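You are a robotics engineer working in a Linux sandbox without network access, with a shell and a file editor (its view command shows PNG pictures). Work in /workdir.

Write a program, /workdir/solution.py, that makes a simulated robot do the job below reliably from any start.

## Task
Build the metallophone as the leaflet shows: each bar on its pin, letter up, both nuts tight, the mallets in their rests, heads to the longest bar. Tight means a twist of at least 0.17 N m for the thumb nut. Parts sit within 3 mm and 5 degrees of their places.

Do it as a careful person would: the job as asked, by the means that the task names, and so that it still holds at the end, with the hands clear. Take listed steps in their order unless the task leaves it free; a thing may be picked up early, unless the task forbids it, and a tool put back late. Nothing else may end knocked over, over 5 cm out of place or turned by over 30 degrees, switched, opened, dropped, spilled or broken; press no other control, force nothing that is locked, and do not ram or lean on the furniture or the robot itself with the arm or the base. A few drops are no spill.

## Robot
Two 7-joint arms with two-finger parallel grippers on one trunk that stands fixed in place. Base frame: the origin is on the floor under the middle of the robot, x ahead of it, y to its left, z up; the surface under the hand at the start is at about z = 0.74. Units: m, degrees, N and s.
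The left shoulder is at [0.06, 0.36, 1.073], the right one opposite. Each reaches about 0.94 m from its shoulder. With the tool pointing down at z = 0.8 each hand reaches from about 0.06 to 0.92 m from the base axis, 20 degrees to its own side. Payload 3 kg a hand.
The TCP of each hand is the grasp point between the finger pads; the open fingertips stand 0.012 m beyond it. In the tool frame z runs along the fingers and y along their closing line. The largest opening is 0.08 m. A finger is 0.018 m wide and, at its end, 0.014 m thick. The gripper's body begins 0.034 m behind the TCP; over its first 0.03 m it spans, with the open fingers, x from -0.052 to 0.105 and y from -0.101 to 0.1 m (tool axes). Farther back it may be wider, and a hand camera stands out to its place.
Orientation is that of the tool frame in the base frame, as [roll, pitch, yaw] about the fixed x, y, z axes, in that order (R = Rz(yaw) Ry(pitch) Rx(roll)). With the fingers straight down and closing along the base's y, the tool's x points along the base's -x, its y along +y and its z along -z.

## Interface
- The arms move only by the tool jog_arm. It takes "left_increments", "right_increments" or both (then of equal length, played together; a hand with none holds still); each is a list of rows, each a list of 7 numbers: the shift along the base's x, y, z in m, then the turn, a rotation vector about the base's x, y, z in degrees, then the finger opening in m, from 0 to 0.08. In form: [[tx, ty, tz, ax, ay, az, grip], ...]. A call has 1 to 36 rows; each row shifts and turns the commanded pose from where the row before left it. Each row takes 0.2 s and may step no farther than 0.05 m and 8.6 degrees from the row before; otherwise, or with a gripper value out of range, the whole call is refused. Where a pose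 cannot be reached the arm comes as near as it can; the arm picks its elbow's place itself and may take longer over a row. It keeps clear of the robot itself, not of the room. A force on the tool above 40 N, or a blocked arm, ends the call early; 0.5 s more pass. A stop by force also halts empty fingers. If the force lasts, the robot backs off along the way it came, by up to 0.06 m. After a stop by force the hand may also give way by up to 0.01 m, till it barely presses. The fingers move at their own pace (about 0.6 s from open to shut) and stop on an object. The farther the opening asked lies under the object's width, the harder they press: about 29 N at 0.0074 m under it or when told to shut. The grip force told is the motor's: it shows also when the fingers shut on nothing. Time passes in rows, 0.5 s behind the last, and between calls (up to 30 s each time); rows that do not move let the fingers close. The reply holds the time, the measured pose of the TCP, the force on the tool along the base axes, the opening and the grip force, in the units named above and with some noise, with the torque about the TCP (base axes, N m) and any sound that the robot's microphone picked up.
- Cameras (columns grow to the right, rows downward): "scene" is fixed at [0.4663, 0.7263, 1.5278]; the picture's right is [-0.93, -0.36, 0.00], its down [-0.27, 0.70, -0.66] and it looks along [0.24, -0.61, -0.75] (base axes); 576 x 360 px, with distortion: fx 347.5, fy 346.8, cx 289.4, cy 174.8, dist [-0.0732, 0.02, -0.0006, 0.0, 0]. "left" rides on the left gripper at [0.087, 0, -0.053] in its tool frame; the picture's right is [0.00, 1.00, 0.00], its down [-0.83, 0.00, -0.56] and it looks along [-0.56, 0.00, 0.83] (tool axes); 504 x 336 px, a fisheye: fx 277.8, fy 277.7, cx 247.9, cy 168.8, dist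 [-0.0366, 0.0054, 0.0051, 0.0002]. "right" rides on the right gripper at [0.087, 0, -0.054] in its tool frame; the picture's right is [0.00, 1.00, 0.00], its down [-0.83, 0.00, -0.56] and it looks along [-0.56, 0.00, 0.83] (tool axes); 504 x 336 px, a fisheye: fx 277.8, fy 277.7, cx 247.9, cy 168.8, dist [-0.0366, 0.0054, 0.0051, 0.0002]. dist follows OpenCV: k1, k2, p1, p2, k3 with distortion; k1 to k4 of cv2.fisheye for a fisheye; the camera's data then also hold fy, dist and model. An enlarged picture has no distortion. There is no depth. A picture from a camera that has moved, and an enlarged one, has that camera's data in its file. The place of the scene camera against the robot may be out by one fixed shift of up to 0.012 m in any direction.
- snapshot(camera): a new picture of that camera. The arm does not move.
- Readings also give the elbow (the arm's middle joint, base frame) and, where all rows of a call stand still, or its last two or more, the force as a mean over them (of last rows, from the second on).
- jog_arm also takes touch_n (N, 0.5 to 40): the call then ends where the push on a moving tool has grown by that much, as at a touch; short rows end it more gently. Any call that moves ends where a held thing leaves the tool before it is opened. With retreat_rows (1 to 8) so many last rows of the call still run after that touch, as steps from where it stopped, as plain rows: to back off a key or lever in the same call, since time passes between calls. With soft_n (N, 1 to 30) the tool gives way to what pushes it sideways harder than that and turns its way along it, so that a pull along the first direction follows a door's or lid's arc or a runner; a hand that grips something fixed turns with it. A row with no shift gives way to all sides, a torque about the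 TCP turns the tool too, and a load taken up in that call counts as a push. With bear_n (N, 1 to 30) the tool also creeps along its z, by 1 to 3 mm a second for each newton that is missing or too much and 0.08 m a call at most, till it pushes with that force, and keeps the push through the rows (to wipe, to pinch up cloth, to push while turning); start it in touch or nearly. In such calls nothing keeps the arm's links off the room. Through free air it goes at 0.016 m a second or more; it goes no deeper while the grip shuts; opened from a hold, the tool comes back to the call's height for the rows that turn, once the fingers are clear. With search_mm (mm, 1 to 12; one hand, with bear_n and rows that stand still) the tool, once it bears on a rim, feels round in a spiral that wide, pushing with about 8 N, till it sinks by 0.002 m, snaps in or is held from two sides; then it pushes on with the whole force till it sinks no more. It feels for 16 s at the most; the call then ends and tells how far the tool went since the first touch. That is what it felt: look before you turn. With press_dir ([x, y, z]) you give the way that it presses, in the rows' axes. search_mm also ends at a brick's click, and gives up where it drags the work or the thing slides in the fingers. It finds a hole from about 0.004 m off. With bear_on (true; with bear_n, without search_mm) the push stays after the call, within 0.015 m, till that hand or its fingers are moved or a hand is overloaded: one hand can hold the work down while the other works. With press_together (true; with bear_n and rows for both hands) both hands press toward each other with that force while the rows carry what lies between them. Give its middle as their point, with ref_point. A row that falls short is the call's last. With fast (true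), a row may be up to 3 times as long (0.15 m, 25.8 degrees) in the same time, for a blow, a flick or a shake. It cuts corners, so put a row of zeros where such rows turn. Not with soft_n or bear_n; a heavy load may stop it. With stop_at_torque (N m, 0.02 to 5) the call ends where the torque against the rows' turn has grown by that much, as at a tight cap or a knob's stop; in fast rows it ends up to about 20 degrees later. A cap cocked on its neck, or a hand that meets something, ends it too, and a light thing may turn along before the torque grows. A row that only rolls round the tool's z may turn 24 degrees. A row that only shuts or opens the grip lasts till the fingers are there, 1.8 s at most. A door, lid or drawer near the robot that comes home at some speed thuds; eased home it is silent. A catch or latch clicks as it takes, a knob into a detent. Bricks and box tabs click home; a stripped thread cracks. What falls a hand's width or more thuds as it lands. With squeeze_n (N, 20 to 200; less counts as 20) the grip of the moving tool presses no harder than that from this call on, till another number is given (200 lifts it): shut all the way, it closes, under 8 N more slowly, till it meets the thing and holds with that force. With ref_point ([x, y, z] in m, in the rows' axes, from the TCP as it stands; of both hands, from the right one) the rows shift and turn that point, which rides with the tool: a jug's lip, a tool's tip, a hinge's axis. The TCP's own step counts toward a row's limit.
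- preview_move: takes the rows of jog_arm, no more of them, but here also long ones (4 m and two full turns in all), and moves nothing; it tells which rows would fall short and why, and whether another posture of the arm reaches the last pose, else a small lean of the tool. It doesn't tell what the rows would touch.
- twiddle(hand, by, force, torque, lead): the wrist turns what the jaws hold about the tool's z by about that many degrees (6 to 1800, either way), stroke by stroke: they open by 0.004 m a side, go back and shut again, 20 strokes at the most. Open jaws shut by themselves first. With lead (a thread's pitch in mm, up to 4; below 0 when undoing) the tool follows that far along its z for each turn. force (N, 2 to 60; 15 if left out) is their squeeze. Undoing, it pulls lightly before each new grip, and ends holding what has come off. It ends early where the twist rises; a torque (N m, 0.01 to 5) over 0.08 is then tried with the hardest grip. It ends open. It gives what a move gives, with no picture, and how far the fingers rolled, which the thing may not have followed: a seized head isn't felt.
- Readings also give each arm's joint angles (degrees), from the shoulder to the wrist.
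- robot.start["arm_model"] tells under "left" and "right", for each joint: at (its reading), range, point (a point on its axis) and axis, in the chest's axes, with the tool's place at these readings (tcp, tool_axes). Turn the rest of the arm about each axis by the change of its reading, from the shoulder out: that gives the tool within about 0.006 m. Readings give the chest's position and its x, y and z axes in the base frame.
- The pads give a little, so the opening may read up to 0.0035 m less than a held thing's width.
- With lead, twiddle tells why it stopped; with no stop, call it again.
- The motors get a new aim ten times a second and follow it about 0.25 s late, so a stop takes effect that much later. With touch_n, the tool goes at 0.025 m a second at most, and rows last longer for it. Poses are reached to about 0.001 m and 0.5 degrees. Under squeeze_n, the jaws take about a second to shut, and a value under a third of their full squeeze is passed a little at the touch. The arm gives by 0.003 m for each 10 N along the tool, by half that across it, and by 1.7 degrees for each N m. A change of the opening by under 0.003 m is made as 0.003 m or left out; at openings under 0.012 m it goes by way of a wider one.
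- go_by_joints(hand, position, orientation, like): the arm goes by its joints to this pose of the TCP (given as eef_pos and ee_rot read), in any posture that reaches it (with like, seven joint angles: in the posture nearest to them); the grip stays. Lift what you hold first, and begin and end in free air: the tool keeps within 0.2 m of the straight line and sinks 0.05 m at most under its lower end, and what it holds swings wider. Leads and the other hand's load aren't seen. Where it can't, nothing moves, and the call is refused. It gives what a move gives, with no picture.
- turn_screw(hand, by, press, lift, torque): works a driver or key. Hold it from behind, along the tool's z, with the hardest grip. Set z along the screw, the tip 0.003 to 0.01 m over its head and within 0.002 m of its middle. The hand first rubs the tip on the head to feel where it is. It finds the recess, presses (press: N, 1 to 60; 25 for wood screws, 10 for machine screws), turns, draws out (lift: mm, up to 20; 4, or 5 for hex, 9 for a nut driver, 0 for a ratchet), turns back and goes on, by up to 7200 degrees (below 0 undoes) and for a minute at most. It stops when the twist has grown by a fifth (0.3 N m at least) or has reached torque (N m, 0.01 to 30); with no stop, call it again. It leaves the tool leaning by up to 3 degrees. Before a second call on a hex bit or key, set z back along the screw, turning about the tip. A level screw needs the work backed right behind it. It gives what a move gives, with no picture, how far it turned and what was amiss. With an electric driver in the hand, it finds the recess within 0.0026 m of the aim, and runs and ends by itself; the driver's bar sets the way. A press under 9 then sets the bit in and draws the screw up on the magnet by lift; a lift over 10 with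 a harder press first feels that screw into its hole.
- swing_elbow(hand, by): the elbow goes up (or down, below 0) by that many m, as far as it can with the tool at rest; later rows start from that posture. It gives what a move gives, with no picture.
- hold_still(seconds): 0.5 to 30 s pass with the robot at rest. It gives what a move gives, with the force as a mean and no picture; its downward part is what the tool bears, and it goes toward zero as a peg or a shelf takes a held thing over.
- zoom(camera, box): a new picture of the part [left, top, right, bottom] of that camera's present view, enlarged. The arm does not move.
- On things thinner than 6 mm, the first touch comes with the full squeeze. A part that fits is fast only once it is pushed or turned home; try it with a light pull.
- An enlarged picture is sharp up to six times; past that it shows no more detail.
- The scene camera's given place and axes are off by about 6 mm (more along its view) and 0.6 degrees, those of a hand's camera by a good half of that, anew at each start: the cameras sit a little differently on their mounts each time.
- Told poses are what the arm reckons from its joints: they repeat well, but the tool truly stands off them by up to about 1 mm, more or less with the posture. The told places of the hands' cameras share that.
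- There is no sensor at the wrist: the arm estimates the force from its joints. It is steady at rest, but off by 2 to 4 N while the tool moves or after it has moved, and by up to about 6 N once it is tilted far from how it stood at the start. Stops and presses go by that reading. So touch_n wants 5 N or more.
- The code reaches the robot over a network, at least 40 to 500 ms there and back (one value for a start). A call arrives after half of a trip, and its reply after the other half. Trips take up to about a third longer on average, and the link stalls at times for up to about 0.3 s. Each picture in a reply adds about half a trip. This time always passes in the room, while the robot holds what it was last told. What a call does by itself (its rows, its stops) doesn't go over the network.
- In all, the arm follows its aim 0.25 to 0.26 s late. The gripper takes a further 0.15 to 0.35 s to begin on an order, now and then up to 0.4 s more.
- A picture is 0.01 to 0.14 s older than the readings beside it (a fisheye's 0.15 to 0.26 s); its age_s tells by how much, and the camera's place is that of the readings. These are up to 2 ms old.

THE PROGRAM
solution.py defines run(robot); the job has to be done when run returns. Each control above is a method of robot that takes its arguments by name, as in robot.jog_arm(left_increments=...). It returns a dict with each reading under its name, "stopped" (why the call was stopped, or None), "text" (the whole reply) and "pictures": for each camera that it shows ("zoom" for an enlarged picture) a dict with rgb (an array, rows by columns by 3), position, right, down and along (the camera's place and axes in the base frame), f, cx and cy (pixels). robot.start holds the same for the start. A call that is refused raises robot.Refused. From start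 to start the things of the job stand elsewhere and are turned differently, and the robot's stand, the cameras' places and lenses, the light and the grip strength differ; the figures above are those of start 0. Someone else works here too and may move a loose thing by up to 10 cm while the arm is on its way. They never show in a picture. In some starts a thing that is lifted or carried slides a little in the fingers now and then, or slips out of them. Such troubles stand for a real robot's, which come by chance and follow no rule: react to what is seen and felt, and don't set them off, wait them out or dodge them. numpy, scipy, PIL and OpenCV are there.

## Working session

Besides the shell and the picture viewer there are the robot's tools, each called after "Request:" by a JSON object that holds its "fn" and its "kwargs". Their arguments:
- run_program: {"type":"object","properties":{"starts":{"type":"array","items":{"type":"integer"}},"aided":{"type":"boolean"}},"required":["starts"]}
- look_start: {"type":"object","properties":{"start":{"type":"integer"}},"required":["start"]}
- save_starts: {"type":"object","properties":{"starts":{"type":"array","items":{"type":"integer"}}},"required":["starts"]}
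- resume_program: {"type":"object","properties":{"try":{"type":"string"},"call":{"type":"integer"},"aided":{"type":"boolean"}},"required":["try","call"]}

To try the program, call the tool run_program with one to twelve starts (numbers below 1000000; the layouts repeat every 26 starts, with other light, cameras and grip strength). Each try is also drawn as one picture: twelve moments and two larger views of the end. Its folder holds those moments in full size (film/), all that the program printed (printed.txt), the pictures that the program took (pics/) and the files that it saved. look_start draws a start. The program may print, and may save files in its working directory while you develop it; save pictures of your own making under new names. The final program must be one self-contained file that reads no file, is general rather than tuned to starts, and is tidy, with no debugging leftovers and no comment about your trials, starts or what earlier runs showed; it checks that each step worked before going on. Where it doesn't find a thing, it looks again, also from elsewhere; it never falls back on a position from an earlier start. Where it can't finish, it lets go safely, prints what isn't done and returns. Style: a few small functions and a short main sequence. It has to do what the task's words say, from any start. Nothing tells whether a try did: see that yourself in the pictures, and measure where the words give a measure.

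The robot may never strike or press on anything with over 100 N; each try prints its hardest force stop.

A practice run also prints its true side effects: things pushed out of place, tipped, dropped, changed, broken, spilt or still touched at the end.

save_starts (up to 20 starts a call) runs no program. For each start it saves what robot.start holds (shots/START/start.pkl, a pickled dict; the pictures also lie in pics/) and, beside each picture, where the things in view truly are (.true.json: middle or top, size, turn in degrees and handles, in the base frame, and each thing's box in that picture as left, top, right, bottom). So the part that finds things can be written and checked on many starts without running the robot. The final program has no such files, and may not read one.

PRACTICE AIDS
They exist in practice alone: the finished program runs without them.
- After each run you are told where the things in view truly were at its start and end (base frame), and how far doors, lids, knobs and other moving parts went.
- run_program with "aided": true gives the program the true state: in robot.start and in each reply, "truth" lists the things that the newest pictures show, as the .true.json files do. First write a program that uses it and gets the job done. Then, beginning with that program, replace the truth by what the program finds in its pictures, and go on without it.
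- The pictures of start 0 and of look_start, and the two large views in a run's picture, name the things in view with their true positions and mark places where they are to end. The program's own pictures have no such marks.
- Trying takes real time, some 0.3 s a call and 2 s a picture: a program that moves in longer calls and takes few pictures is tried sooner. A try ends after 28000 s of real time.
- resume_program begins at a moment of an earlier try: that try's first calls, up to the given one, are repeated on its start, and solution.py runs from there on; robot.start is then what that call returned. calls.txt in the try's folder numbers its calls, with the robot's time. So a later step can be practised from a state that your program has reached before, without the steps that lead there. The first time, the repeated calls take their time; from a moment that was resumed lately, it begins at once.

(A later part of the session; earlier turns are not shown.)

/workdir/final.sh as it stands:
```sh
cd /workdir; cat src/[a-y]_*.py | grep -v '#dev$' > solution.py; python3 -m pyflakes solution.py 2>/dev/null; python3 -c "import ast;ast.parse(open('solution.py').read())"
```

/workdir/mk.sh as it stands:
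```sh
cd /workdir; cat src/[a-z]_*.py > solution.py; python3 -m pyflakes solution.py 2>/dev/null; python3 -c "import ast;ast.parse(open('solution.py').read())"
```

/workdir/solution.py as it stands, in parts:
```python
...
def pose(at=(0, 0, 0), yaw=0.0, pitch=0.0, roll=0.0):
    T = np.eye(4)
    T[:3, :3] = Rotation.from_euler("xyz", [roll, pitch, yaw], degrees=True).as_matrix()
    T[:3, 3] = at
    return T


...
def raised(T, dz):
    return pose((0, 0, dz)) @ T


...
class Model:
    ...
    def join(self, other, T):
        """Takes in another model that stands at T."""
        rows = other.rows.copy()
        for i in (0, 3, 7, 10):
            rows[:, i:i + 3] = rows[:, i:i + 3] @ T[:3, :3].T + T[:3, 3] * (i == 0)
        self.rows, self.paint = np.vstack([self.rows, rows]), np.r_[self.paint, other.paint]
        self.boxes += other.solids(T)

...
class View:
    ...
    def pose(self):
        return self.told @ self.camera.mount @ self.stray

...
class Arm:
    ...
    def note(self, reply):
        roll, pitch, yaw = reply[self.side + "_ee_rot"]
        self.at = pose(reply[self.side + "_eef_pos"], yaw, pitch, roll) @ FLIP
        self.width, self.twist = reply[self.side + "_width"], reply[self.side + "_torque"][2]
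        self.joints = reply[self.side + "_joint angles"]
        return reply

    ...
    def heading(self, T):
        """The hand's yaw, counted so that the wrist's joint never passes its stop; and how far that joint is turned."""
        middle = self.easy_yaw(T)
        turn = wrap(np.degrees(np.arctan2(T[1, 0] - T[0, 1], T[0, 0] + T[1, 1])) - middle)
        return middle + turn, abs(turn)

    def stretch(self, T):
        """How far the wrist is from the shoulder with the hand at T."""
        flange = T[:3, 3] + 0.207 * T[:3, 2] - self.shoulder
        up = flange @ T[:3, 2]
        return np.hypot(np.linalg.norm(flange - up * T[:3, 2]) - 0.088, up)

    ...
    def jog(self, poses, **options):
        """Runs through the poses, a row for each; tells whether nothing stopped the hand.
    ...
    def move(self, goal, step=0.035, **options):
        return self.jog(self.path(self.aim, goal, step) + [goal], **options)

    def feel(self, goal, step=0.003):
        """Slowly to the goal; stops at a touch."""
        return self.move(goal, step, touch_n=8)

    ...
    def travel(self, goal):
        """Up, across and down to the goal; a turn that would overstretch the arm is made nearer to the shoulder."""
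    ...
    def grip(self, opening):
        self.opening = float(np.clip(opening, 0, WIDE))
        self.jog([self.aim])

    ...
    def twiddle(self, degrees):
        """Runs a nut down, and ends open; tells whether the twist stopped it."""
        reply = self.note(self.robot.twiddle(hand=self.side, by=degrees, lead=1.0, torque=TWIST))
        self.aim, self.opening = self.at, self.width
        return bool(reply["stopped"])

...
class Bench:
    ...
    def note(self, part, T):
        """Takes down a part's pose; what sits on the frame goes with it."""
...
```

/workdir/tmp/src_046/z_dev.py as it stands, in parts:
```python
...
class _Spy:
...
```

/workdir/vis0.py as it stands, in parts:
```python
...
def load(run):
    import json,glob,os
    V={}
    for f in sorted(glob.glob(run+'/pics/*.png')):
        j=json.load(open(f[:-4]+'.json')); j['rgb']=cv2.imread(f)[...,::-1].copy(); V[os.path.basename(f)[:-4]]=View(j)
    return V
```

```bash
cd /workdir && for r in 031 032 033 034 035 036 037 038; do echo "#### $r"; awk '/^RESUME/{f=1} f' runs/${r}_start16/solution.py | cut -c1-200 | head -50 | md5sum; tail -14 runs/${r}_start16/log.txt | cut -c1-200; done
```

```text
#### 031
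d41d8cd98f00b204e9800998ecf8427e  -
663 t1221   fit#160 thumb nut 0.29 [686.4 450.7 733.4|0.8 23.0 0.0] d (-1.3 1 -1.7 1.1 23.4 -0.1) err (-0.1 10.7 -19.7) tilt 10
663 t1221 MISHAP thumb nut it isn't where it was
664 t1225 TEXT jog_arm stops so far: 1, the hardest at 50 N
665 t1226 TEXT jog_arm stops so far: 1, the hardest at 50 N
666 t1228 TEXT jog_arm stops so far: 1, the hardest at 50 N
668 t1228 recognise thumb nut 1.11 [689.3 439.2 750.0|-3.4 -0.8 0.0] err (0.2 -0.4 -2.6) tilt 10
668 t1228 choose thumb nut 15 left [0.0 0.0 15.2|0.0 0.0 120.0] [752.0 305.6 815.2|-0.0 0.0 0.3] [-22.0 21.6 7.8 100.0 -3.5 58.7 -102.7]
669 t1231 TEXT jog_arm stops so far: 1, the hardest at 50 N
670 t1232 TEXT jog_arm stops so far: 1, the hardest at 50 N
672 t1232   fit#161 thumb nut 0.86 [691.2 435.1 749.9|-15.3 -5.0 1.7] d (1.9 -4.2 -0.3 -11.9 -4.4 1) err (1.6 -3.2 -2.9) tilt 10
672 t1232 MISHAP thumb nut it lies otherwise than it seemed
673 t1236 TEXT jog_arm stops so far: 1, the hardest at 50 N
674 t1238 TEXT jog_arm stops so far: 1, the hardest at 50 N
674 t1238 END real 2310
#### 032
8560b4575ed4cef6de497fc7369e8b84  -
562 t1040 STOP jog_arm stopped in row 6 (left hand): the held thing left the tool; the commanded pose is now the measured one
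563 t1040 roll -16 thumb nut [0.583, 0.532, 0.754] yaw 173.0 tilt 0; pin rail tray [0.764, 0.434, 0.749] yaw -97.0 tilt 0 0.0 (1.9 0.3 0.1)
565 t1043 roll 24 thumb nut [0.582, 0.532, 0.754] yaw 173.0 tilt 0; pin rail tray [0.763, 0.434, 0.749] yaw -97.0 tilt 0 0.0 (2 0.6 4.6)
567 t1045 roll -24 thumb nut [0.585, 0.532, 0.754] yaw 173.0 tilt 0; pin rail tray [0.765, 0.434, 0.749] yaw -97.0 tilt 0 0.0 (0.1 -0.9 2.3)
569 t1047 roll 0 thumb nut [0.584, 0.532, 0.754] yaw 173.0 tilt 0; pin rail tray [0.764, 0.434, 0.749] yaw -97.0 tilt 0 0.0 (1.4 0.1 -1.2)
571 t1048 pitch 8 thumb nut [0.584, 0.532, 0.754] yaw 173.0 tilt 0; pin rail tray [0.764, 0.434, 0.749] yaw -97.0 tilt 0 0.0 (1 1.9 -0.6)
573 t1050 pitch -8 thumb nut [0.584, 0.532, 0.754] yaw 173.0 tilt 0; pin rail tray [0.764, 0.434, 0.749] yaw -97.0 tilt 0 0.0 (0.5 0.5 0.8)
575 t1052 pitch 16 thumb nut [0.584, 0.532, 0.754] yaw 173.0 tilt 0; pin rail tray [0.764, 0.434, 0.749] yaw -97.0 tilt 0 0.0 (0.7 2.1 -1.6)
577 t1054 pitch -16 thumb nut [0.584, 0.532, 0.754] yaw 173.0 tilt 0; pin rail tray [0.764, 0.434, 0.749] yaw -97.0 tilt 0 0.0 (0.1 1 0.2)
579 t1056 pitch 24 thumb nut [0.584, 0.532, 0.754] yaw 173.0 tilt 0; pin rail tray [0.764, 0.434, 0.749] yaw -97.0 tilt 0 0.0 (0 1.9 2.7)
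581 t1059 pitch -24 thumb nut [0.584, 0.533, 0.754] yaw 173.0 tilt 0; pin rail tray [0.764, 0.434, 0.749] yaw -97.0 tilt 0 0.0 (1 -1.2 2.8)
583 t1060 pitch 0 thumb nut [0.584, 0.531, 0.754] yaw 173.0 tilt 0; pin rail tray [0.765, 0.433, 0.749] yaw -97.0 tilt 0 0.0 (1.1 0.7 0.3)
585 t1063 lift more thumb nut [0.584, 0.531, 0.754] yaw 173.0 tilt 0; pin rail tray [0.765, 0.433, 0.749] yaw -97.0 tilt 0 0.0 (1.6 1.2 -1.3)
585 t1063 END real 355
#### 033
4f8272654dc853117a3391cbdcbb5205  -
524 t0 ===== thumb nut
524 t0 CHECKPOINT 524
524 t0 choose thumb nut 1 left [0.0 0.0 15.2|0.0 0.0 90.0] [752.0 305.6 815.2|-0.0 0.0 0.3] [21.7 55.0 9.4 58.6 -8.5 67.0 -59.3]
528 t997   fit#145 thumb nut 0.97 [574.5 526.7 746.4|0.1 -0.1 -0.0] d (0.8 -1.7 3.5 -0 0.1 -0) err (0.5 -1.3 -0.1) tilt 0
533 t1003   fit#146 thumb nut 0.92 [574.3 526.7 746.2|0.1 -0.4 -0.0] d (-0.2 -0 -0.1 -0.1 -0.3 0) err (0.2 -1.3 -0.3) tilt 0
536 t1011 gripped 0.0244 [-0.9 -0.1 -15.5|0.1 -0.5 -89.7] (0.9 0.1 0.3 0.1 -0 -0.3) (2.8 -0.2 -0.1)
#### 034
126bccbbb45d8d0640a6ed33867f0a35  -
634 t1117 TEXT jog_arm stops so far: 2, the hardest at 40 N
635 t1119 TEXT jog_arm stops so far: 2, the hardest at 40 N
636 t1119   roll 20  nut [0.575, 0.514, 0.753] yaw -178.0 tilt 0; tray [0.769, 0.447, 0.749] yaw -88.0 tilt 0 0.0 (6.5 1.8 25.5) (-0.16 0.07 -0.1)
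637 t1121 STOP jog_arm stopped in row 6 (left hand): the force on the tool passed its limit at 40 N (the readings are from after the stop); the commanded pose is now the measured one
637 t1121 TEXT jog_arm stops so far: 3, the hardest at 40 N
638 t1121   roll -20  nut [0.572, 0.507, 0.753] yaw -177.0 tilt 0; tray [0.767, 0.442, 0.749] yaw -87.0 tilt 0 0.0 (0.1 -0.9 1.9) (0.03 0.13 -0.16)
639 t1122 TEXT jog_arm stops so far: 3, the hardest at 40 N
640 t1123 TEXT jog_arm stops so far: 3, the hardest at 40 N
641 t1123 lift test  nut [0.567, 0.509, 0.753] yaw -177.0 tilt 0; tray [0.762, 0.444, 0.749] yaw -87.0 tilt 0 0.0 (2.6 0.8 10.7) (-0.22 -0.03 0.12)
642 t1125 TEXT jog_arm stops so far: 3, the hardest at 40 N
643 t1127 TEXT jog_arm stops so far: 3, the hardest at 40 N
644 t1127 open  nut [0.567, 0.506, 0.753] yaw -177.0 tilt 0; tray [0.762, 0.443, 0.749] yaw -87.0 tilt 0 0.032 (-1 1.4 -0.1) (-0.28 0.11 -0.07)
645 t1128 TEXT jog_arm stops so far: 3, the hardest at 40 N
645 t1128 END real 95
#### 035
9c241c0a40e771f3ef6428f0f64e71bd  -
569 t1072   held  nut [0.578, 0.528, 0.753] yaw 180.0 tilt 0; tray [0.769, 0.453, 0.749] yaw -90.0 tilt 0 0.0 (0.5 2.1 3.9) (-0.12 0.02 -0.12)
571 t1073   off  nut [0.578, 0.528, 0.753] yaw 180.0 tilt 0; tray [0.769, 0.453, 0.749] yaw -90.0 tilt 0 0.0 (0.4 0.4 -0.4) (0.11 0.17 -0.21)
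574 t1083 STOP jog_arm stopped in row 12 (left hand): the force on the tool changed by as much as was asked; the 
575 t1083 press 45  nut [0.579, 0.529, 0.753] yaw 180.0 tilt 0; tray [0.77, 0.453, 0.749] yaw -90.0 tilt 0 0.0 (-0.9 -0.7 4.1) (-0.02 -0.05 0.02)
577 t1089   held  nut [0.579, 0.529, 0.753] yaw 180.0 tilt 0; tray [0.77, 0.453, 0.749] yaw -90.0 tilt 0 0.0 (-0.9 -0.7 4.1) (-0.02 -0.05 0.02)
579 t1090   off  nut [0.579, 0.529, 0.753] yaw 180.0 tilt 0; tray [0.77, 0.453, 0.749] yaw -90.0 tilt 0 0.0 (-1.1 1.2 1.2) (-0.13 -0.12 -0.06)
582 t1098 STOP jog_arm stopped in row 12 (left hand): the force on the tool changed by as much as was asked; the 
583 t1098 press 0  nut [0.58, 0.529, 0.753] yaw 180.0 tilt 0; tray [0.771, 0.453, 0.749] yaw -90.0 tilt 0 0.0 (2.1 1.6 4.8) (-0.14 0.47 -0.11)
585 t1104   held  nut [0.58, 0.529, 0.753] yaw 180.0 tilt 0; tray [0.771, 0.453, 0.749] yaw -90.0 tilt 0 0.0 (2.1 1.6 4.8) (-0.14 0.47 -0.11)
587 t1105   off  nut [0.58, 0.529, 0.753] yaw 180.0 tilt 0; tray [0.771, 0.453, 0.749] yaw -90.0 tilt 0 0.0 (1.8 0.6 -0.7) (-0.11 0.41 -0.12)
591 t1111 press 180  nut [0.58, 0.529, 0.753] yaw 180.0 tilt 0; tray [0.771, 0.453, 0.749] yaw -90.0 tilt 0 0.0 (-0.3 0.5 -1.7) (-0.26 0.12 0.16)
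593 t1117   held  nut [0.58, 0.529, 0.753] yaw 180.0 tilt 0; tray [0.771, 0.453, 0.749] yaw -90.0 tilt 0 0.0 (-0.3 0.5 -1.7) (-0.26 0.12 0.16)
595 t1119   off  nut [0.58, 0.529, 0.753] yaw 180.0 tilt 0; tray [0.771, 0.453, 0.749] yaw -90.0 tilt 0 0.0 (2 1.6 -0.3) (-0.1 0.19 -0.16)
595 t1119 END real 61
#### 036
50ff28abd0f3aff46ff3aeb4418f59be  -
536 t1010 gripped 0.0244 [0.1 0.5 -15.0|-0.2 -0.2 -89.8] (-0.1 -0.5 -0.2 -0 -0.1 -0.2) (1.2 1.9 -1)
539 t1012 comes_free 0.2716654188782257 (9.49 10.13)
542 t1017 STOP jog_arm stopped in row 8 (left hand): the held thing left the tool; the commanded pose is now the measured one
542 t1017 MISHAP thumb nut the hand didn't get there
546 t1022 recognise thumb nut 1.27 [688.3 454.7 744.7|-4.2 -0.7 0.0] err (3.2 -4.8 -7.8) tilt 9
546 t1022 choose thumb nut 1 left [0.0 0.0 15.2|0.0 0.0 90.0] [752.0 305.6 815.2|-0.0 0.0 0.3] [-23.0 8.2 -2.7 119.1 0.5 52.7 -116.0]
550 t1027   fit#147 thumb nut 0.63 [683.3 454.3 747.7|-14.4 7.4 0.1] d (-5 -0.6 3 -10.1 7.9 1.4) err (-0.9 -4.1 -5) tilt 9
550 t1027 MISHAP thumb nut it lies otherwise than it seemed
551 t1031 choose thumb nut 16 left [0.0 0.0 15.2|0.0 0.0 60.0] [752.0 305.6 815.2|-0.0 0.0 0.3] [-13.8 29.8 4.6 108.2 3.2 42.1 -102.1]
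555 t1035   fit#148 thumb nut 0.99 [684.9 457.4 751.2|-11.1 -2.4 0.8] d (1.2 2.1 4.3 3.3 -9.7 -1.5) err (-0.4 -1.4 -1.4) tilt 9
560 t1040   fit#149 thumb nut 0.98 [685.4 458.5 752.1|-9.7 -2.8 0.9] d (0.5 0.9 1.1 1.4 -0.3 -0) err (0 -0.4 -0.5) tilt 9
563 t1049 gripped 0.0244 [-0.0 -0.3 -15.3|-0.1 0.1 -60.0] (-0 0.3 0.1 -0.1 -0.1 0) (0.5 1.9 -2)
566 t1050 comes_free 0.7185729681505683 (10.13 10.02)
571 t1062 END real 56
#### 037
50ff28abd0f3aff46ff3aeb4418f59be  -
654 t1189 recognise thumb nut 1.29 [702.9 426.2 754.9|-2.4 1.3 -0.0] err (-0.9 17.5 -25.6) tilt 9
654 t1189 choose thumb nut 1 left [0.0 0.0 15.2|0.0 0.0 90.0] [799.7 272.6 813.7|-0.0 0.0 -8.9] [22.5 22.0 -20.5 101.0 9.0 58.6 88.5]
658 t1197   fit#158 thumb nut 0.39 [706.1 423.5 755.6|-2.2 1.6 -0.0] d (3.1 -2.7 0.6 0.2 0.2 0) err (2.3 14.8 -24.9) tilt 9
658 t1197 MISHAP thumb nut it isn't where it was
662 t1203 recognise thumb nut 0.81 [704.4 384.0 745.9|0.6 0.2 0.0] err (0.4 -25.1 -34.6) tilt 9
662 t1203 choose thumb nut 1 left [0.0 0.0 15.2|0.0 0.0 90.0] [799.7 272.6 813.7|-0.0 0.0 -8.9] [-18.8 23.0 6.7 97.7 -2.9 59.4 -100.9]
666 t1208   fit#159 thumb nut 0.27 [703.2 401.3 771.2|6.2 3.1 0.6] d (-1.3 17.6 25.1 5.6 3 0.4) err (-0.4 -8.4 -9.3) tilt 9
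666 t1208 MISHAP thumb nut it isn't where it was
670 t1214 recognise thumb nut 0.91 [704.5 393.5 752.5|0.1 0.1 0.0] err (0.5 -15.5 -28) tilt 9
670 t1214 choose thumb nut 16 left [0.0 0.0 15.2|0.0 0.0 120.0] [799.7 272.6 813.7|-0.0 0.0 -8.9] [-14.3 21.9 5.9 99.4 -2.9 58.9 -97.1]
674 t1217   fit#160 thumb nut 0.27 [700.9 390.9 751.9|0.0 0.2 0.0] d (-3.6 -2.6 -0.6 -0.1 0 -0) err (-3.1 -18.1 -28.6) tilt 9
674 t1217 MISHAP thumb nut it isn't where it was
678 t1223 recognise thumb nut 0.92 [715.9 392.2 746.5|-0.1 0.8 -0.0] err (12 -16.8 -34) tilt 9
679 t1227 END real 195
#### 038
50ff28abd0f3aff46ff3aeb4418f59be  -
680 t1219 recognise thumb nut 0.71 [713.3 374.1 746.8|1.0 0.7 0.0] err (1.4 -37 -45.7) tilt 7
680 t1219 choose thumb nut 1 left [0.0 0.0 15.2|0.0 0.0 90.0] [797.6 271.5 812.9|-0.0 0.0 -8.7] [-20.1 25.4 8.2 94.2 -4.0 61.0 -100.7]
684 t1223   fit#159 thumb nut 0.19 [716.2 372.3 748.0|-16.9 15.9 -2.3] d (2.8 -1.8 1.2 -17.4 15.4 -0.2) err (6 -36.9 -45) tilt 7
684 t1223 MISHAP thumb nut it isn't where it was
688 t1229 recognise thumb nut 0.67 [714.0 388.7 754.4|-0.6 0.3 -0.0] err (2.1 -22.2 -38.1) tilt 7
688 t1229 choose thumb nut 1 left [0.0 0.0 15.2|0.0 0.0 90.0] [797.6 271.5 812.9|-0.0 0.0 -8.7] [-15.4 23.3 8.2 97.6 -3.7 59.4 -96.1]
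692 t1233   fit#160 thumb nut 0.3 [711.2 385.3 767.7|-17.2 -14.0 1.7] d (-2.9 -3.5 13.3 -16.3 -14.4 -0.5) err (-2.3 -23.8 -25.3) tilt 7
692 t1233 MISHAP thumb nut it isn't where it was
696 t1239 recognise thumb nut 0.76 [714.5 385.1 751.3|-0.1 -0.1 0.0] err (2.5 -25.8 -41.2) tilt 7
696 t1239 choose thumb nut 3 left [0.0 0.0 15.2|0.0 0.0 -90.0] [797.6 271.5 812.9|-0.0 0.0 -8.7] [-16.8 23.7 8.5 96.8 -3.8 59.7 -97.2]
700 t1248   fit#161 thumb nut 0.15 [721.7 388.9 753.9|-0.3 0.1 -0.0] d (7.2 3.7 2.6 -0.1 0.1 -0) err (9.7 -22.1 -38.6) tilt 7
700 t1248 MISHAP thumb nut it isn't where it was
704 t1253 recognise thumb nut 0.95 [711.9 439.4 755.2|3.1 0.3 0.0] err (-0 28 -37.3) tilt 7
705 t1258 END real 238
```

```bash
cd /workdir && for r in 032 033 034 035; do echo "#### $r"; awk '/^RESUME/{f=1} f' runs/${r}_start16/solution.py | cut -c1-220 | head -48; done; grep -v TEXT runs/034_start16/log.txt | cut -c1-170 | tail -50; python3 - <<'E'
import json
d=json.load(open('/workdir/shots/16/pics/000_scene.true.json'))
print(d.keys())
for k,v in d.items():
    if isinstance(v,list):
        for t in v:
            if 'nut' in str(t) or 'tray' in str(t): print(t)
E
```

```text
#### 032
RESUME='/workdir/runs/031_start16/ck524.pkl'

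def _tr(arm, tag):
    r = arm.robot.snapshot(camera=arm.side)
    s = "; ".join("%s %s yaw %s tilt %s" % (t["name"], t["centre"], t["yaw"], t["tilt"]) for t in r["truth"] if ("nut" in t["name"] or "tray" in t["name"]) and t["centre"][1] > 0.3)
    log(tag, s, arm.width, arm.force)
def carry(arm, part, goal):
    base = arm.aim
    _tr(arm, "gripped")
    for a in (8, -8, 16, -16, 0):
        arm.move(base @ pose(yaw=a)); _tr(arm, "yaw %d" % a)
    for dz in (0.003, 0.006, 0.012):
        arm.move(raised(base, dz), 0.003); _tr(arm, "lift %g" % dz)
    arm.robot.hold_still(seconds=10); _tr(arm, "waited")
    base = arm.aim
    for a in (8, -8, 16, -16, 24, -24, 0):
        arm.move(base @ pose(roll=a)); _tr(arm, "roll %d" % a)
    for a in (8, -8, 16, -16, 24, -24, 0):
        arm.move(base @ pose(pitch=a)); _tr(arm, "pitch %d" % a)
    arm.move(raised(base, 0.02), 0.003); _tr(arm, "lift more")
    raise Unfinished("experiment")
def clear_hands(bench): pass
#### 033
RESUME='/workdir/runs/031_start16/ck524.pkl'

def _tr(arm, tag):
    r = arm.robot.snapshot(camera=arm.side)
    s = "; ".join("%s %s yaw %s tilt %s" % (t["name"][-4:], t["centre"], t["yaw"], t["tilt"]) for t in r["truth"] if ("nut" in t["name"] or "tray" in t["name"]) and t["centre"][1] > 0.3)
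    log(tag, s, arm.width, arm.force, np.array(r["left_torque"]))
def carry(arm, part, goal):
    base = arm.aim
    _tr(arm, "gripped")
    arm.grip(0.032); arm.move(raised(base, 0.015), 0.005)
    base = raised(base @ pose(yaw=90 if arm.heading(base @ pose(yaw=90))[1] < arm.heading(base @ pose(yaw=-90))[1] else -90), 0.0015)
    arm.move(raised(base, 0.015)); arm.feel(base); arm.grip(0); _tr(arm, "regripped")
    c = pose_mm(z=-9)
    for axis, amp in (("roll", 6), ("roll", 10), ("pitch", 8), ("roll", 14), ("pitch", 14), ("roll", 20)):
        for k in range(3):
            for a in (amp, -amp):
                arm.move(base @ c @ pose(**{axis: a}) @ inv(c))
                if k != 1: _tr(arm, "  %s %d" % (axis, a))
        arm.move(base); arm.move(raised(base, 0.008), 0.003); _tr(arm, "lift test")
        arm.move(base, 0.003); arm.grip(0.032); _tr(arm, "open"); arm.grip(0)
    raise Unfinished("experiment")
def clear_hands(bench): pass
#### 034
RESUME='/workdir/runs/031_start16/ck524.pkl'

def _tr(arm, tag):
    r = arm.robot.snapshot(camera=arm.side)
    s = "; ".join("%s %s yaw %s tilt %s" % (t["name"][-4:], t["centre"], t["yaw"], t["tilt"]) for t in r["truth"] if ("nut" in t["name"] or "tray" in t["name"]) and t["centre"][1] > 0.3)
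    log(tag, s, arm.width, arm.force, arm.tq)
def carry(arm, part, goal):
    base = arm.aim
    _tr(arm, "gripped")
    arm.grip(0.032); arm.move(raised(base, 0.015), 0.005)
    base = raised(base @ pose(yaw=90 if arm.heading(base @ pose(yaw=90))[1] < arm.heading(base @ pose(yaw=-90))[1] else -90), 0.0015)
    arm.move(raised(base, 0.015)); arm.feel(base); arm.grip(0); _tr(arm, "regripped")
    c = pose_mm(z=-9)
    for axis, amp in (("roll", 6), ("roll", 10), ("pitch", 8), ("roll", 14), ("pitch", 14), ("roll", 20)):
        for k in range(3):
            for a in (amp, -amp):
                arm.move(base @ c @ pose(**{axis: a}) @ inv(c))
                if k != 1: _tr(arm, "  %s %d" % (axis, a))
        arm.move(base); arm.move(raised(base, 0.008), 0.003); _tr(arm, "lift test")
        arm.move(base, 0.003); arm.grip(0.032); _tr(arm, "open"); arm.grip(0)
    raise Unfinished("experiment")
def clear_hands(bench): pass
_note = Arm.note
def note(self, reply):
    self.tq = np.array(reply[self.side + "_torque"]); return _note(self, reply)
Arm.note = note
#### 035
RESUME='/workdir/runs/031_start16/ck524.pkl'

def _tr(arm, tag):
    r = arm.robot.snapshot(camera=arm.side)
    s = "; ".join("%s %s yaw %s tilt %s" % (t["name"][-4:], t["centre"], t["yaw"], t["tilt"]) for t in r["truth"] if ("nut" in t["name"] or "tray" in t["name"]) and t["centre"][1] > 0.3)
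    log(tag, s, arm.width, arm.force, arm.tq)
def carry(arm, part, goal):
    nut = pose(part.pose[:3, 3] + (0, 0, 0.013))
    arm.grip(0.032); arm.move(raised(arm.aim, 0.03), 0.01); arm.grip(0)
    for way in (0, 180, 90, 270, 45, 0, 180):
        T = nut @ pose(yaw=way) @ pose_mm(16.5, 0, 12)
        if arm.heading(T)[1] > 90: T = T @ pose(yaw=180)
        arm.move(raised(T, 0.02)); arm.move(raised(T, 0.002), 0.005)
        arm.move(raised(T, -0.014), 0.002, touch_n=32); _tr(arm, "press %d" % way)
        arm.robot.hold_still(seconds=5); _tr(arm, "  held")
        arm.move(raised(T, 0.02), 0.01); _tr(arm, "  off")
    raise Unfinished("experiment")
def clear_hands(bench): pass
_note = Arm.note
def note(self, reply):
    self.tq = np.array(reply[self.side + "_torque"]); return _note(self, reply)
Arm.note = note
524 t0 ===== thumb nut
524 t0 CHECKPOINT 524
524 t0 choose thumb nut 1 left [0.0 0.0 15.2|0.0 0.0 90.0] [752.0 305.6 815.2|-0.0 0.0 0.3] [21.7 55.0 9.4 58.6 -8.5 67.0 -59.3]
528 t997   fit#145 thumb nut 0.95 [574.5 526.7 746.3|0.0 0.0 -0.0] d (0.8 -1.8 3.5 -0.2 0.2 -0) err (0.5 -1.4 -0.2) tilt 0
533 t1003   fit#146 thumb nut 0.91 [574.4 526.9 746.7|0.4 -0.2 -0.0] d (-0.1 0.3 0.3 0.3 -0.2 0) err (0.4 -1.1 0.2) tilt 0
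536 t1011 gripped 0.0244 [-0.1 -0.2 -14.9|0.5 -0.3 -89.9] (0.2 0.2 -0.3 0.1 0.1 -0.1) (2.1 0.6 0.2)
537 t1011 gripped  nut [0.574, 0.528, 0.753] yaw 180.0 tilt 0; tray [0.765, 0.453, 0.749] yaw -90.0 tilt 0 0.0244 (2.1 0.6 0.2) (-0.2 0.17 0.04)
543 t1021 regripped  nut [0.574, 0.527, 0.753] yaw -180.0 tilt 0; tray [0.765, 0.452, 0.749] yaw -90.0 tilt 0 0.0244 (0.4 0.6 0.1) (0.01 0.03 -0.25)
545 t1022   roll 6  nut [0.574, 0.528, 0.754] yaw -180.0 tilt 1; tray [0.765, 0.453, 0.749] yaw -90.0 tilt 0 0.0246 (1.3 -0.4 3.4) (0.49 0.24 -0.13)
547 t1024   roll -6  nut [0.574, 0.527, 0.754] yaw -180.0 tilt 0; tray [0.765, 0.453, 0.749] yaw -90.0 tilt 0 0.0246 (-0.5 -1 6.7) (-0.19 0.3 0.02)
551 t1027   roll 6  nut [0.574, 0.527, 0.754] yaw -180.0 tilt 0; tray [0.765, 0.453, 0.749] yaw -90.0 tilt 0 0.0246 (0 1.2 6.3) (0.31 -0.03 -0.19)
553 t1029   roll -6  nut [0.573, 0.527, 0.754] yaw -180.0 tilt 0; tray [0.764, 0.453, 0.749] yaw -90.0 tilt 0 0.0246 (-1.4 1.3 7) (-0.5 0.25 -0.09)
556 t1031 lift test  nut [0.572, 0.527, 0.758] yaw -180.0 tilt 0; tray [0.764, 0.453, 0.751] yaw -90.0 tilt 1 0.0244 (1.2 1 -2.2) (-0.09 0.19 -0.22)
559 t1035 open  nut [0.572, 0.527, 0.754] yaw -180.0 tilt 0; tray [0.764, 0.453, 0.749] yaw -90.0 tilt 0 0.0322 (0.7 1.5 0.4) (-0.18 0.11 -0.11)
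562 t1037   roll 10  nut [0.574, 0.527, 0.754] yaw -180.0 tilt 1; tray [0.765, 0.453, 0.749] yaw -90.0 tilt 0 0.0246 (0.5 0.2 7.7) (0.68 0.42 -0.27)
564 t1039   roll -10  nut [0.574, 0.528, 0.754] yaw -180.0 tilt 1; tray [0.765, 0.454, 0.749] yaw -90.0 tilt 0 0.0246 (2.6 3.6 11.7) (-0.31 0.48 -0.22)
568 t1044   roll 10  nut [0.574, 0.527, 0.754] yaw -180.0 tilt 1; tray [0.765, 0.453, 0.749] yaw -90.0 tilt 0 0.0246 (0.3 2.2 14.9) (0.08 0 -0.16)
570 t1046   roll -10  nut [0.574, 0.527, 0.754] yaw -180.0 tilt 1; tray [0.765, 0.454, 0.749] yaw -90.0 tilt 0 0.0246 (0.1 5.2 15) (-0.64 0.11 -0.06)
573 t1049 lift test  nut [0.572, 0.527, 0.754] yaw -180.0 tilt 1; tray [0.764, 0.453, 0.749] yaw -90.0 tilt 0 0.0242 (2.2 0.3 1.2) (0.31 0.03 -0.09)
576 t1053 open  nut [0.572, 0.528, 0.754] yaw -180.0 tilt 1; tray [0.763, 0.454, 0.749] yaw -90.0 tilt 0 0.0322 (-0.6 0.3 -1.4) (0.06 -0.01 -0.09)
579 t1055   pitch 8  nut [0.573, 0.527, 0.754] yaw -180.0 tilt 1; tray [0.765, 0.453, 0.749] yaw -90.0 tilt 0 0.0244 (-1.3 1.6 16.2) (-0.17 0.12 0.03)
581 t1057   pitch -8  nut [0.573, 0.527, 0.754] yaw -180.0 tilt 1; tray [0.764, 0.453, 0.749] yaw -90.0 tilt 0 0.0244 (0.1 2 13) (-0.27 0.32 -0.16)
585 t1061   pitch 8  nut [0.574, 0.527, 0.753] yaw -180.0 tilt 1; tray [0.765, 0.453, 0.749] yaw -90.0 tilt 0 0.0244 (2.5 0.3 14.9) (0.21 0.28 -0.11)
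587 t1063   pitch -8  nut [0.573, 0.527, 0.753] yaw -180.0 tilt 1; tray [0.765, 0.453, 0.749] yaw -90.0 tilt 0 0.0244 (0.4 0.6 16.6) (-0.16 0.22 0)
590 t1066 lift test  nut [0.57, 0.526, 0.754] yaw -179.0 tilt 0; tray [0.762, 0.453, 0.749] yaw -89.0 tilt 0 0.0244 (0.6 1.1 -0.5) (0.11 0.21 -0.01)
593 t1069 open  nut [0.572, 0.527, 0.754] yaw -180.0 tilt 0; tray [0.763, 0.454, 0.749] yaw -90.0 tilt 0 0.0322 (0.9 0.3 -0.5) (-0.11 0.23 -0.23)
596 t1072   roll 14  nut [0.574, 0.527, 0.754] yaw -179.0 tilt 1; tray [0.765, 0.454, 0.749] yaw -89.0 tilt 0 0.0248 (-4.7 0 23.1) (0.42 0.07 -0.06)
598 t1074   roll -14  nut [0.574, 0.527, 0.754] yaw -180.0 tilt 1; tray [0.765, 0.454, 0.749] yaw -90.0 tilt 0 0.0248 (-1.9 1.4 22.5) (-0.68 0.38 -0.04)
601 t1080 STOP jog_arm stopped in row 5 (left hand): the force on the tool passed its limit at 40 N (the readings are from after the stop); the commanded pose is now the 
602 t1080   roll 14  nut [0.573, 0.527, 0.754] yaw -180.0 tilt 0; tray [0.765, 0.454, 0.749] yaw -90.0 tilt 0 0.0242 (-0.5 1 2.7) (-0.38 0.21 -0.18)
604 t1081   roll -14  nut [0.574, 0.528, 0.754] yaw -179.0 tilt 1; tray [0.765, 0.454, 0.749] yaw -90.0 tilt 0 0.0246 (0 1.4 12) (-0.31 0.36 0.01)
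607 t1084 lift test  nut [0.572, 0.527, 0.755] yaw -179.0 tilt 0; tray [0.764, 0.454, 0.75] yaw -89.0 tilt 0 0.0239 (-0.2 0.7 -2.2) (-0.18 0.24 -0.01)
610 t1088 open  nut [0.573, 0.527, 0.754] yaw -179.0 tilt 0; tray [0.765, 0.454, 0.749] yaw -89.0 tilt 0 0.032 (0.3 1.2 -0.9) (-0.23 0.1 -0.04)
613 t1091   pitch 14  nut [0.573, 0.527, 0.753] yaw -179.0 tilt 0; tray [0.765, 0.454, 0.749] yaw -89.0 tilt 0 0.0244 (0.8 2.3 9.4) (-0.32 -0.05 -0.17)
615 t1093   pitch -14  nut [0.572, 0.527, 0.753] yaw -179.0 tilt 1; tray [0.764, 0.454, 0.749] yaw -89.0 tilt 0 0.0244 (-0.1 -0.8 7.5) (-0.31 0.16 -0.1)
619 t1098   pitch 14  nut [0.574, 0.527, 0.753] yaw -180.0 tilt 1; tray [0.766, 0.453, 0.749] yaw -90.0 tilt 0 0.0244 (2.6 -1.6 9.4) (-0.06 0.32 -0.01)
621 t1100   pitch -14  nut [0.573, 0.527, 0.753] yaw -179.0 tilt 1; tray [0.765, 0.454, 0.749] yaw -89.0 tilt 0 0.0244 (-0.9 -1.6 10.4) (-0.22 -0.19 -0.26)
624 t1104 lift test  nut [0.572, 0.526, 0.757] yaw -179.0 tilt 0; tray [0.764, 0.454, 0.751] yaw -89.0 tilt 1 0.0244 (1.7 1.9 -0.1) (-0.26 0.39 -0.24)
627 t1108 open  nut [0.572, 0.527, 0.753] yaw -179.0 tilt 0; tray [0.764, 0.454, 0.749] yaw -89.0 tilt 0 0.0322 (1.2 1.6 1.8) (-0.23 0.42 0.02)
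630 t1111   roll 20  nut [0.575, 0.521, 0.753] yaw -179.0 tilt 0; tray [0.768, 0.451, 0.749] yaw -89.0 tilt 0 0.0074 (-5.6 7.7 23.5) (-0.36 -0.06 -0.05)
631 t1113 STOP jog_arm stopped in row 4 (left hand): the force on the tool passed its limit at 40 N (the readings are from after the stop); the commanded pose is now the 
632 t1113   roll -20  nut [0.575, 0.517, 0.753] yaw -178.0 tilt 0; tray [0.768, 0.448, 0.749] yaw -88.0 tilt 0 0.0 (1.7 -0.1 3.5) (-0.01 0.45 -0.16)
636 t1119   roll 20  nut [0.575, 0.514, 0.753] yaw -178.0 tilt 0; tray [0.769, 0.447, 0.749] yaw -88.0 tilt 0 0.0 (6.5 1.8 25.5) (-0.16 0.07 -0.1)
637 t1121 STOP jog_arm stopped in row 6 (left hand): the force on the tool passed its limit at 40 N (the readings are from after the stop); the commanded pose is now the 
638 t1121   roll -20  nut [0.572, 0.507, 0.753] yaw -177.0 tilt 0; tray [0.767, 0.442, 0.749] yaw -87.0 tilt 0 0.0 (0.1 -0.9 1.9) (0.03 0.13 -0.16)
641 t1123 lift test  nut [0.567, 0.509, 0.753] yaw -177.0 tilt 0; tray [0.762, 0.444, 0.749] yaw -87.0 tilt 0 0.0 (2.6 0.8 10.7) (-0.22 -0.03 0.12)
644 t1127 open  nut [0.567, 0.506, 0.753] yaw -177.0 tilt 0; tray [0.762, 0.443, 0.749] yaw -87.0 tilt 0 0.032 (-1 1.4 -0.1) (-0.28 0.11 -0.07)
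645 t1128 END real 95
dict_keys(['time_s', 'things'])
{'name': 'thumb nut', 'centre': [0.574, 0.528, 0.753], 'size': [0.025, 0.025, 0.013], 'yaw': 180.0, 'tilt': 0, 'foot_top_z': [0.747, 0.76], 'box': [262, 290, 273, 301]}
{'name': 'thumb nut', 'centre': [0.583, -0.118, 0.752], 'size': [0.025, 0.025, 0.013], 'yaw': 52.0, 'tilt': 7, 'foot_top_z': [0.744, 0.761], 'box': [360, 143, 368, 150]}
{'name': 'keeper tray', 'centre': [0.763, -0.185, 0.749], 'size': [0.215, 0.385, 0.018], 'yaw': -89.0, 'tilt': 0, 'foot_top_z': [0.74, 0.758], 'box': [259, 96, 384, 156]}
```

```bash
cd /workdir && ls runs | cut -d_ -f1 | uniq -c | tr '\n' ' '; for r in 036; do echo "#### $r"; awk '/^RESUME/{f=1} f' runs/${r}_start16/solution.py | cut -c1-220 | head -48; done; ls runs/*start42* -d; grep -l "right" runs/03[2-8]_start16/log.txt; tail -12 runs/040_start16/log.txt | cut -c1-200; cat runs/040_start16/printed.txt; ls -la tmp/*.py | head -40
```

```text
      4 025       1 026       4 027       1 028       1 029       1 030       8 031       1 032       1 033       1 034       1 035       1 036       1 037       1 038      10 039       8 040      12 041       1 042       1 043      12 044      12 045      12 046      12 047 #### 036
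RESUME='/workdir/runs/031_start16/ck524.pkl'
508 t980 lowered 0 (-0.13 -0.29 0.86 0.08 -0.31 -0.05) (2 0.9 -1.1)
520 t993   fit#138 frame 0.63 [679.7 134.1 738.7|-0.0 -0.0 -89.7] d (0.5 -0.6 -0.7 -0 -0 -0.1) err (-0.3 -0.9 -0.8) tilt 0
520 t993   fit#139 keeper strip 0.89 [751.7 133.8 805.0|-0.2 -0.1 -89.7] d (1.2 -0.6 -1.3 -0.2 -0.1 -0.1) err (-0.3 -2.2 -2) tilt 0
520 t993 offset keeper strip (0.68 -0.05 -0.63 -0.23 -0.06 -0.01)
520 t993 ===== thumb nut
520 t993 CHECKPOINT 520
520 t993 choose thumb nut 1 left [0.0 0.0 15.2|0.0 0.0 90.0] [750.9 304.5 815.6|-0.0 0.0 0.3] [19.4 55.6 13.5 58.1 -12.1 67.6 -58.1]
524 t1009   fit#140 thumb nut 0.9 [574.4 526.8 745.7|-0.1 0.1 -0.0] d (0.6 -0.4 2.9 -0.3 0.2 -0) err (0.4 -1.2 -0.8) tilt 0
529 t1015   fit#141 thumb nut 0.94 [574.3 527.5 746.7|0.4 0.0 -0.0] d (-0 0.7 1 0.5 -0.1 -0) err (0.3 -0.5 0.2) tilt 0
532 t1023 gripped 0.0244 [0.2 0.1 -15.1|0.8 0.2 -90.1] (-0.1 -0.1 -0 -0.2 0.4 0.1) (0.1 0.2 -1.4)
538 t1027 comes_free (19.54 14.04)
544 t1041 END real 1737
Not done: a thumb nut is stuck fast to its tray. Not in place: thumb nut, thumb nut, mallet, mallet
-rw-r--r-- 1 agent agent   958 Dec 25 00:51 tmp/c1.py
-rw-r--r-- 1 agent agent   952 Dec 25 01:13 tmp/c2.py
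-rw-r--r-- 1 agent agent  1300 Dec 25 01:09 tmp/c3.py
-rw-r--r-- 1 agent agent   544 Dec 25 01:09 tmp/c4.py
-rw-r--r-- 1 agent agent   774 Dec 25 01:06 tmp/c5.py
-rw-r--r-- 1 agent agent   571 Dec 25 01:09 tmp/c6.py
-rw-r--r-- 1 agent agent  6743 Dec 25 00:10 tmp/e.py
-rw-r--r-- 1 agent agent  3444 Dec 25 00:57 tmp/e1.py
-rw-r--r-- 1 agent agent   321 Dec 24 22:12 tmp/ex_flip.py
-rw-r--r-- 1 agent agent   277 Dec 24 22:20 tmp/ex_nut.py
-rw-r--r-- 1 agent agent  1322 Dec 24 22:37 tmp/ex_stress.py
-rw-r--r-- 1 agent agent  1021 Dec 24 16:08 tmp/exp_drift.py
-rw-r--r-- 1 agent agent   683 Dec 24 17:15 tmp/exp_m.py
-rw-r--r-- 1 agent agent  1075 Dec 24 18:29 tmp/exp_n.py
-rw-r--r-- 1 agent agent  1152 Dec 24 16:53 tmp/exp_tw.py
-rw-r--r-- 1 agent agent 65480 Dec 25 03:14 tmp/final_047.py
-rw-r--r-- 1 agent agent 48576 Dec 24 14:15 tmp/sol_013.py
-rw-r--r-- 1 agent agent  1028 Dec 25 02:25 tmp/t1.py
-rw-r--r-- 1 agent agent  1103 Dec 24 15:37 tmp/v.py
-rw-r--r-- 1 agent agent  1091 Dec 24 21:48 tmp/x.py
-rw-r--r-- 1 agent agent   765 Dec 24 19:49 tmp/x1.py
-rw-r--r-- 1 agent agent   843 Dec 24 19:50 tmp/x2.py
-rw-r--r-- 1 agent agent  1386 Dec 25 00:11 tmp/x3.pyls: cannot access 'runs/*start42*': No such file or directory
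```

Request:
{"fn": "save_starts", "kwargs": {"starts": [42,68,94]}}

```text
shots/42: start.pkl, pics/000_scene.true.json, pics/000_right.true.json, pics/000_left.true.json
shots/68: start.pkl, pics/000_scene.true.json, pics/000_right.true.json, pics/000_left.true.json
shots/94: start.pkl, pics/000_scene.true.json, pics/000_right.true.json, pics/000_left.true.json
```

```bash
cd /workdir && python3 - <<'E'
import json,glob
for s in (16,42,68,94):
    seen={}
    for f in glob.glob(f'/workdir/shots/{s}/pics/*.true.json'):
        for t in json.load(open(f))['things']:
            if 'nut' in t['name'] or 'tray' in t['name'] or 'frame' in t['name']: seen[(t['name'],tuple(t['centre']))]=t
    print(s)
    for t in seen.values(): print('  ',t['name'],t['centre'],t['yaw'],t['tilt'])
E
ls runs/040_start16/ | grep -E "fit14[01]"; ls runs/040_start16/pics | tail -8
```

```text
16
   metallophone frame [0.743, 0.086, 0.784] 180.0 0
   thumb nut [0.574, 0.528, 0.753] 180.0 0
   thumb nut [0.583, -0.118, 0.752] 52.0 7
   keeper tray [0.763, -0.185, 0.749] -89.0 0
42
   metallophone frame [0.743, 0.086, 0.784] 180.0 0
   thumb nut [0.574, 0.528, 0.753] 180.0 0
   thumb nut [0.583, -0.118, 0.752] 52.0 7
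   keeper tray [0.763, -0.185, 0.749] -89.0 0
68
   metallophone frame [0.743, 0.086, 0.784] 180.0 0
   thumb nut [0.574, 0.528, 0.753] 180.0 0
   thumb nut [0.583, -0.117, 0.752] 52.0 7
   keeper tray [0.763, -0.185, 0.749] -89.0 0
94
   metallophone frame [0.743, 0.086, 0.784] 180.0 0
   thumb nut [0.574, 0.528, 0.753] 180.0 0
   thumb nut [0.583, -0.118, 0.752] 52.0 7
   keeper tray [0.763, -0.185, 0.749] -89.0 0
fit140.jpg
fit140.pkl
fit141.jpg
fit141.pkl
578_zoom.json
578_zoom.png
582_left.json
582_left.png
585_left.json
585_left.png
587_left.json
587_left.png
```

View /workdir/runs/040_start16/fit141.jpg

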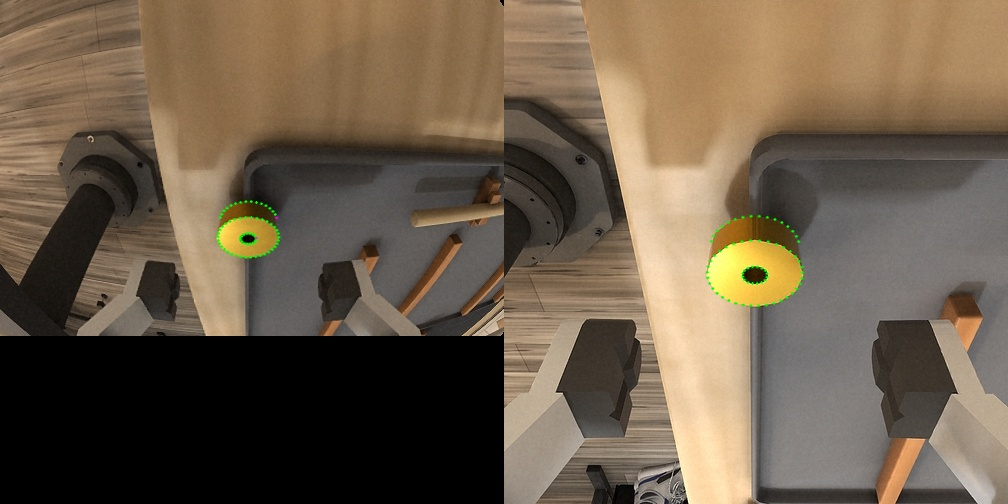

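View /workdir/shots/16/pics/000_scene.png

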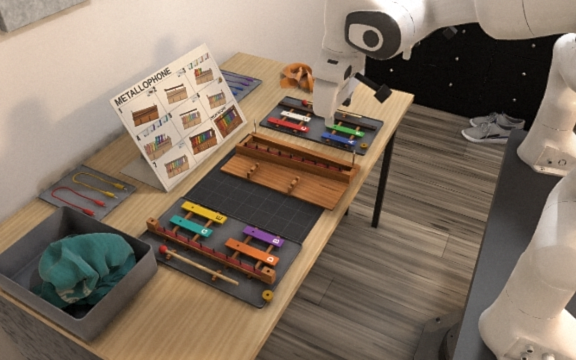

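```bash
cd /workdir && cat > tmp/ex_two.py <<'E'

def _tr(arm, tag):
    r = arm.robot.snapshot(camera=arm.side)
    s = "; ".join("%s %s yaw %s tilt %s" % (t["name"][-4:], t["centre"], t["yaw"], t["tilt"]) for t in r["truth"] if ("nut" in t["name"] or "tray" in t["name"]) and t["centre"][1] > 0.15)
    log(tag, s, arm.width, arm.force, np.array(r["left_torque"]), "R", np.array(r["right_contact_force"]))
def run(robot):
    bench = _Bench(_Spy(robot)); L, R = bench.arms
    R.travel(pose((0.55, -0.1, 0.95), 180))
    hand = pose((0.574, 0.528, 0.7605), 90)
    L.opening = 0.04; L.travel(raised(hand, 0.03)); _tr(L, "over"); L.feel(hand); L.grip(0); _tr(L, "gripped")
    hand = pose((0.0, -0.12, 0)) @ hand
    L.move(hand, 0.006); _tr(L, "dragged")
    R.grip(0)
    P = pose((0.586, 0.245, 0.757), -90) @ pose(pitch=-20)
    log("stretch", R.stretch(P), R.heading(P))
    R.travel(raised(P, 0.04)); R.feel(raised(P, -0.004)); log("R at", R.at); _tr(L, "touched")
    R.jog([R.aim] * 8, bear_n=22, bear_on=True); _tr(L, "pinned")
    for amp in (6, 12, 20, 30):
        for a in (amp, -amp):
            L.move(raised(hand, 0.002) @ pose(yaw=a), 0.01); _tr(L, "  yaw %d" % a)
        L.move(raised(hand, 0.002)); L.move(raised(hand, 0.010), 0.003); _tr(L, "lift test")
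        L.move(hand, 0.003)
    L.grip(0.032); _tr(L, "open")
    L.note(L.robot.twiddle(hand="left", by=-180, force=60, torque=1.5)); L.aim = L.at; _tr(L, "twiddled")
    L.grip(0); L.move(raised(L.aim, 0.012), 0.003); _tr(L, "lift test")
E
sh mk.sh; cat tmp/ex_two.py >> solution.py
```

```text
(no output)
```

Request:
{"fn": "run_program", "kwargs": {"starts": [16], "aided": true}}

```text
start 16: the program crashed; ended at 8 s after 4 calls; force stops 0; side effects: none; picture: runs/049_start16/film.png
truly, at the start (base frame, m): metallophone frame middle [0.743, 0.086, 0.784], turned 180.0 degrees; pin rail middle [0.765, 0.488, 0.77], turned 0.0 degrees; keeper strip middle [0.764, -0.22, 0.759], turned 1.0 degrees; red tone bar middle [0.854, -0.108, 0.757], turned -89.0 degrees; orange tone bar middle [0.673, 0.435, 0.757], turned -90.0 degrees; yellow tone bar middle [0.858, 0.377, 0.757], turned -90.0 degrees; green tone bar middle [0.67, -0.169, 0.757], turned -89.0 degrees; teal tone bar middle [0.858, 0.435, 0.757], turned -90.0 degrees; blue tone bar middle [0.669, -0.111, 0.757], turned -89.0 degrees; purple tone bar middle [0.673, 0.377, 0.757], turned -90.0 degrees; white tone bar middle [0.855, -0.166, 0.757], turned -89.0 degrees; mallet middle [0.765, 0.533, 0.758], turned 180.0 degrees; mallet middle [0.765, -0.266, 0.758], turned -179.0 degrees; thumb nut middle [0.574, 0.528, 0.753], turned 180.0 degrees; thumb nut middle [0.583, -0.118, 0.752], turned 52.0 degrees; keeper tray middle [0.763, -0.185, 0.749], turned -89.0 degrees
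truly, at the end (base frame, m): metallophone frame middle [0.743, 0.086, 0.784], turned 180.0 degrees; pin rail middle [0.765, 0.488, 0.77], turned 0.0 degrees; keeper strip middle [0.764, -0.22, 0.759], turned 1.0 degrees; red tone bar middle [0.854, -0.108, 0.757], turned -89.0 degrees; orange tone bar middle [0.673, 0.435, 0.757], turned -90.0 degrees; yellow tone bar middle [0.858, 0.377, 0.757], turned -90.0 degrees; green tone bar middle [0.67, -0.169, 0.757], turned -89.0 degrees; teal tone bar middle [0.858, 0.435, 0.757], turned -90.0 degrees; blue tone bar middle [0.669, -0.111, 0.757], turned -89.0 degrees; purple tone bar middle [0.673, 0.377, 0.757], turned -90.0 degrees; white tone bar middle [0.855, -0.166, 0.757], turned -89.0 degrees; mallet middle [0.765, 0.533, 0.758], turned 180.0 degrees; mallet middle [0.765, -0.266, 0.758], turned -179.0 degrees; thumb nut middle [0.574, 0.528, 0.753], turned 180.0 degrees; thumb nut middle [0.583, -0.118, 0.752], turned 52.0 degrees; pin rail tray middle [0.765, 0.453, 0.749], turned -90.0 degrees
Traceback (most recent call last):
  File "solution.py", line 1507, in run
    L.opening = 0.04; L.travel(raised(hand, 0.03)); _tr(L, "over"); L.feel(hand); L.grip(0); _tr(L, "gripped")
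                                                    ~~~^^^^^^^^^^^
  File "solution.py", line 1502, in _tr
    log(tag, s, arm.width, arm.force, np.array(r["left_torque"]), "R", np.array(r["right_contact_force"]))
                                               ~^^^^^^^^^^^^^^^
KeyError: 'left_torque'
```

```bash
cd /workdir && sh final.sh; cat runs/048_start16/log.txt | cut -c1-260
```

```text
cat: runs/048_start16/log.txt: No such file or directory
```

```bash
cd /workdir && sed -i 's|np.array(r\["left_torque"\]), "R", np.array(r\["right_contact_force"\]))|arm.tq, "R", arm.rf)|' tmp/ex_two.py && cat >> tmp/ex_two.py <<'E'
_note = Arm.note
def note(self, reply):
    self.tq = np.array(reply[self.side + "_torque"]); self.rf = np.array(reply["right_contact_force"]); return _note(self, reply)
Arm.note = note
E
sh mk.sh; cat tmp/ex_two.py >> solution.py
```

```text
(no output)
```

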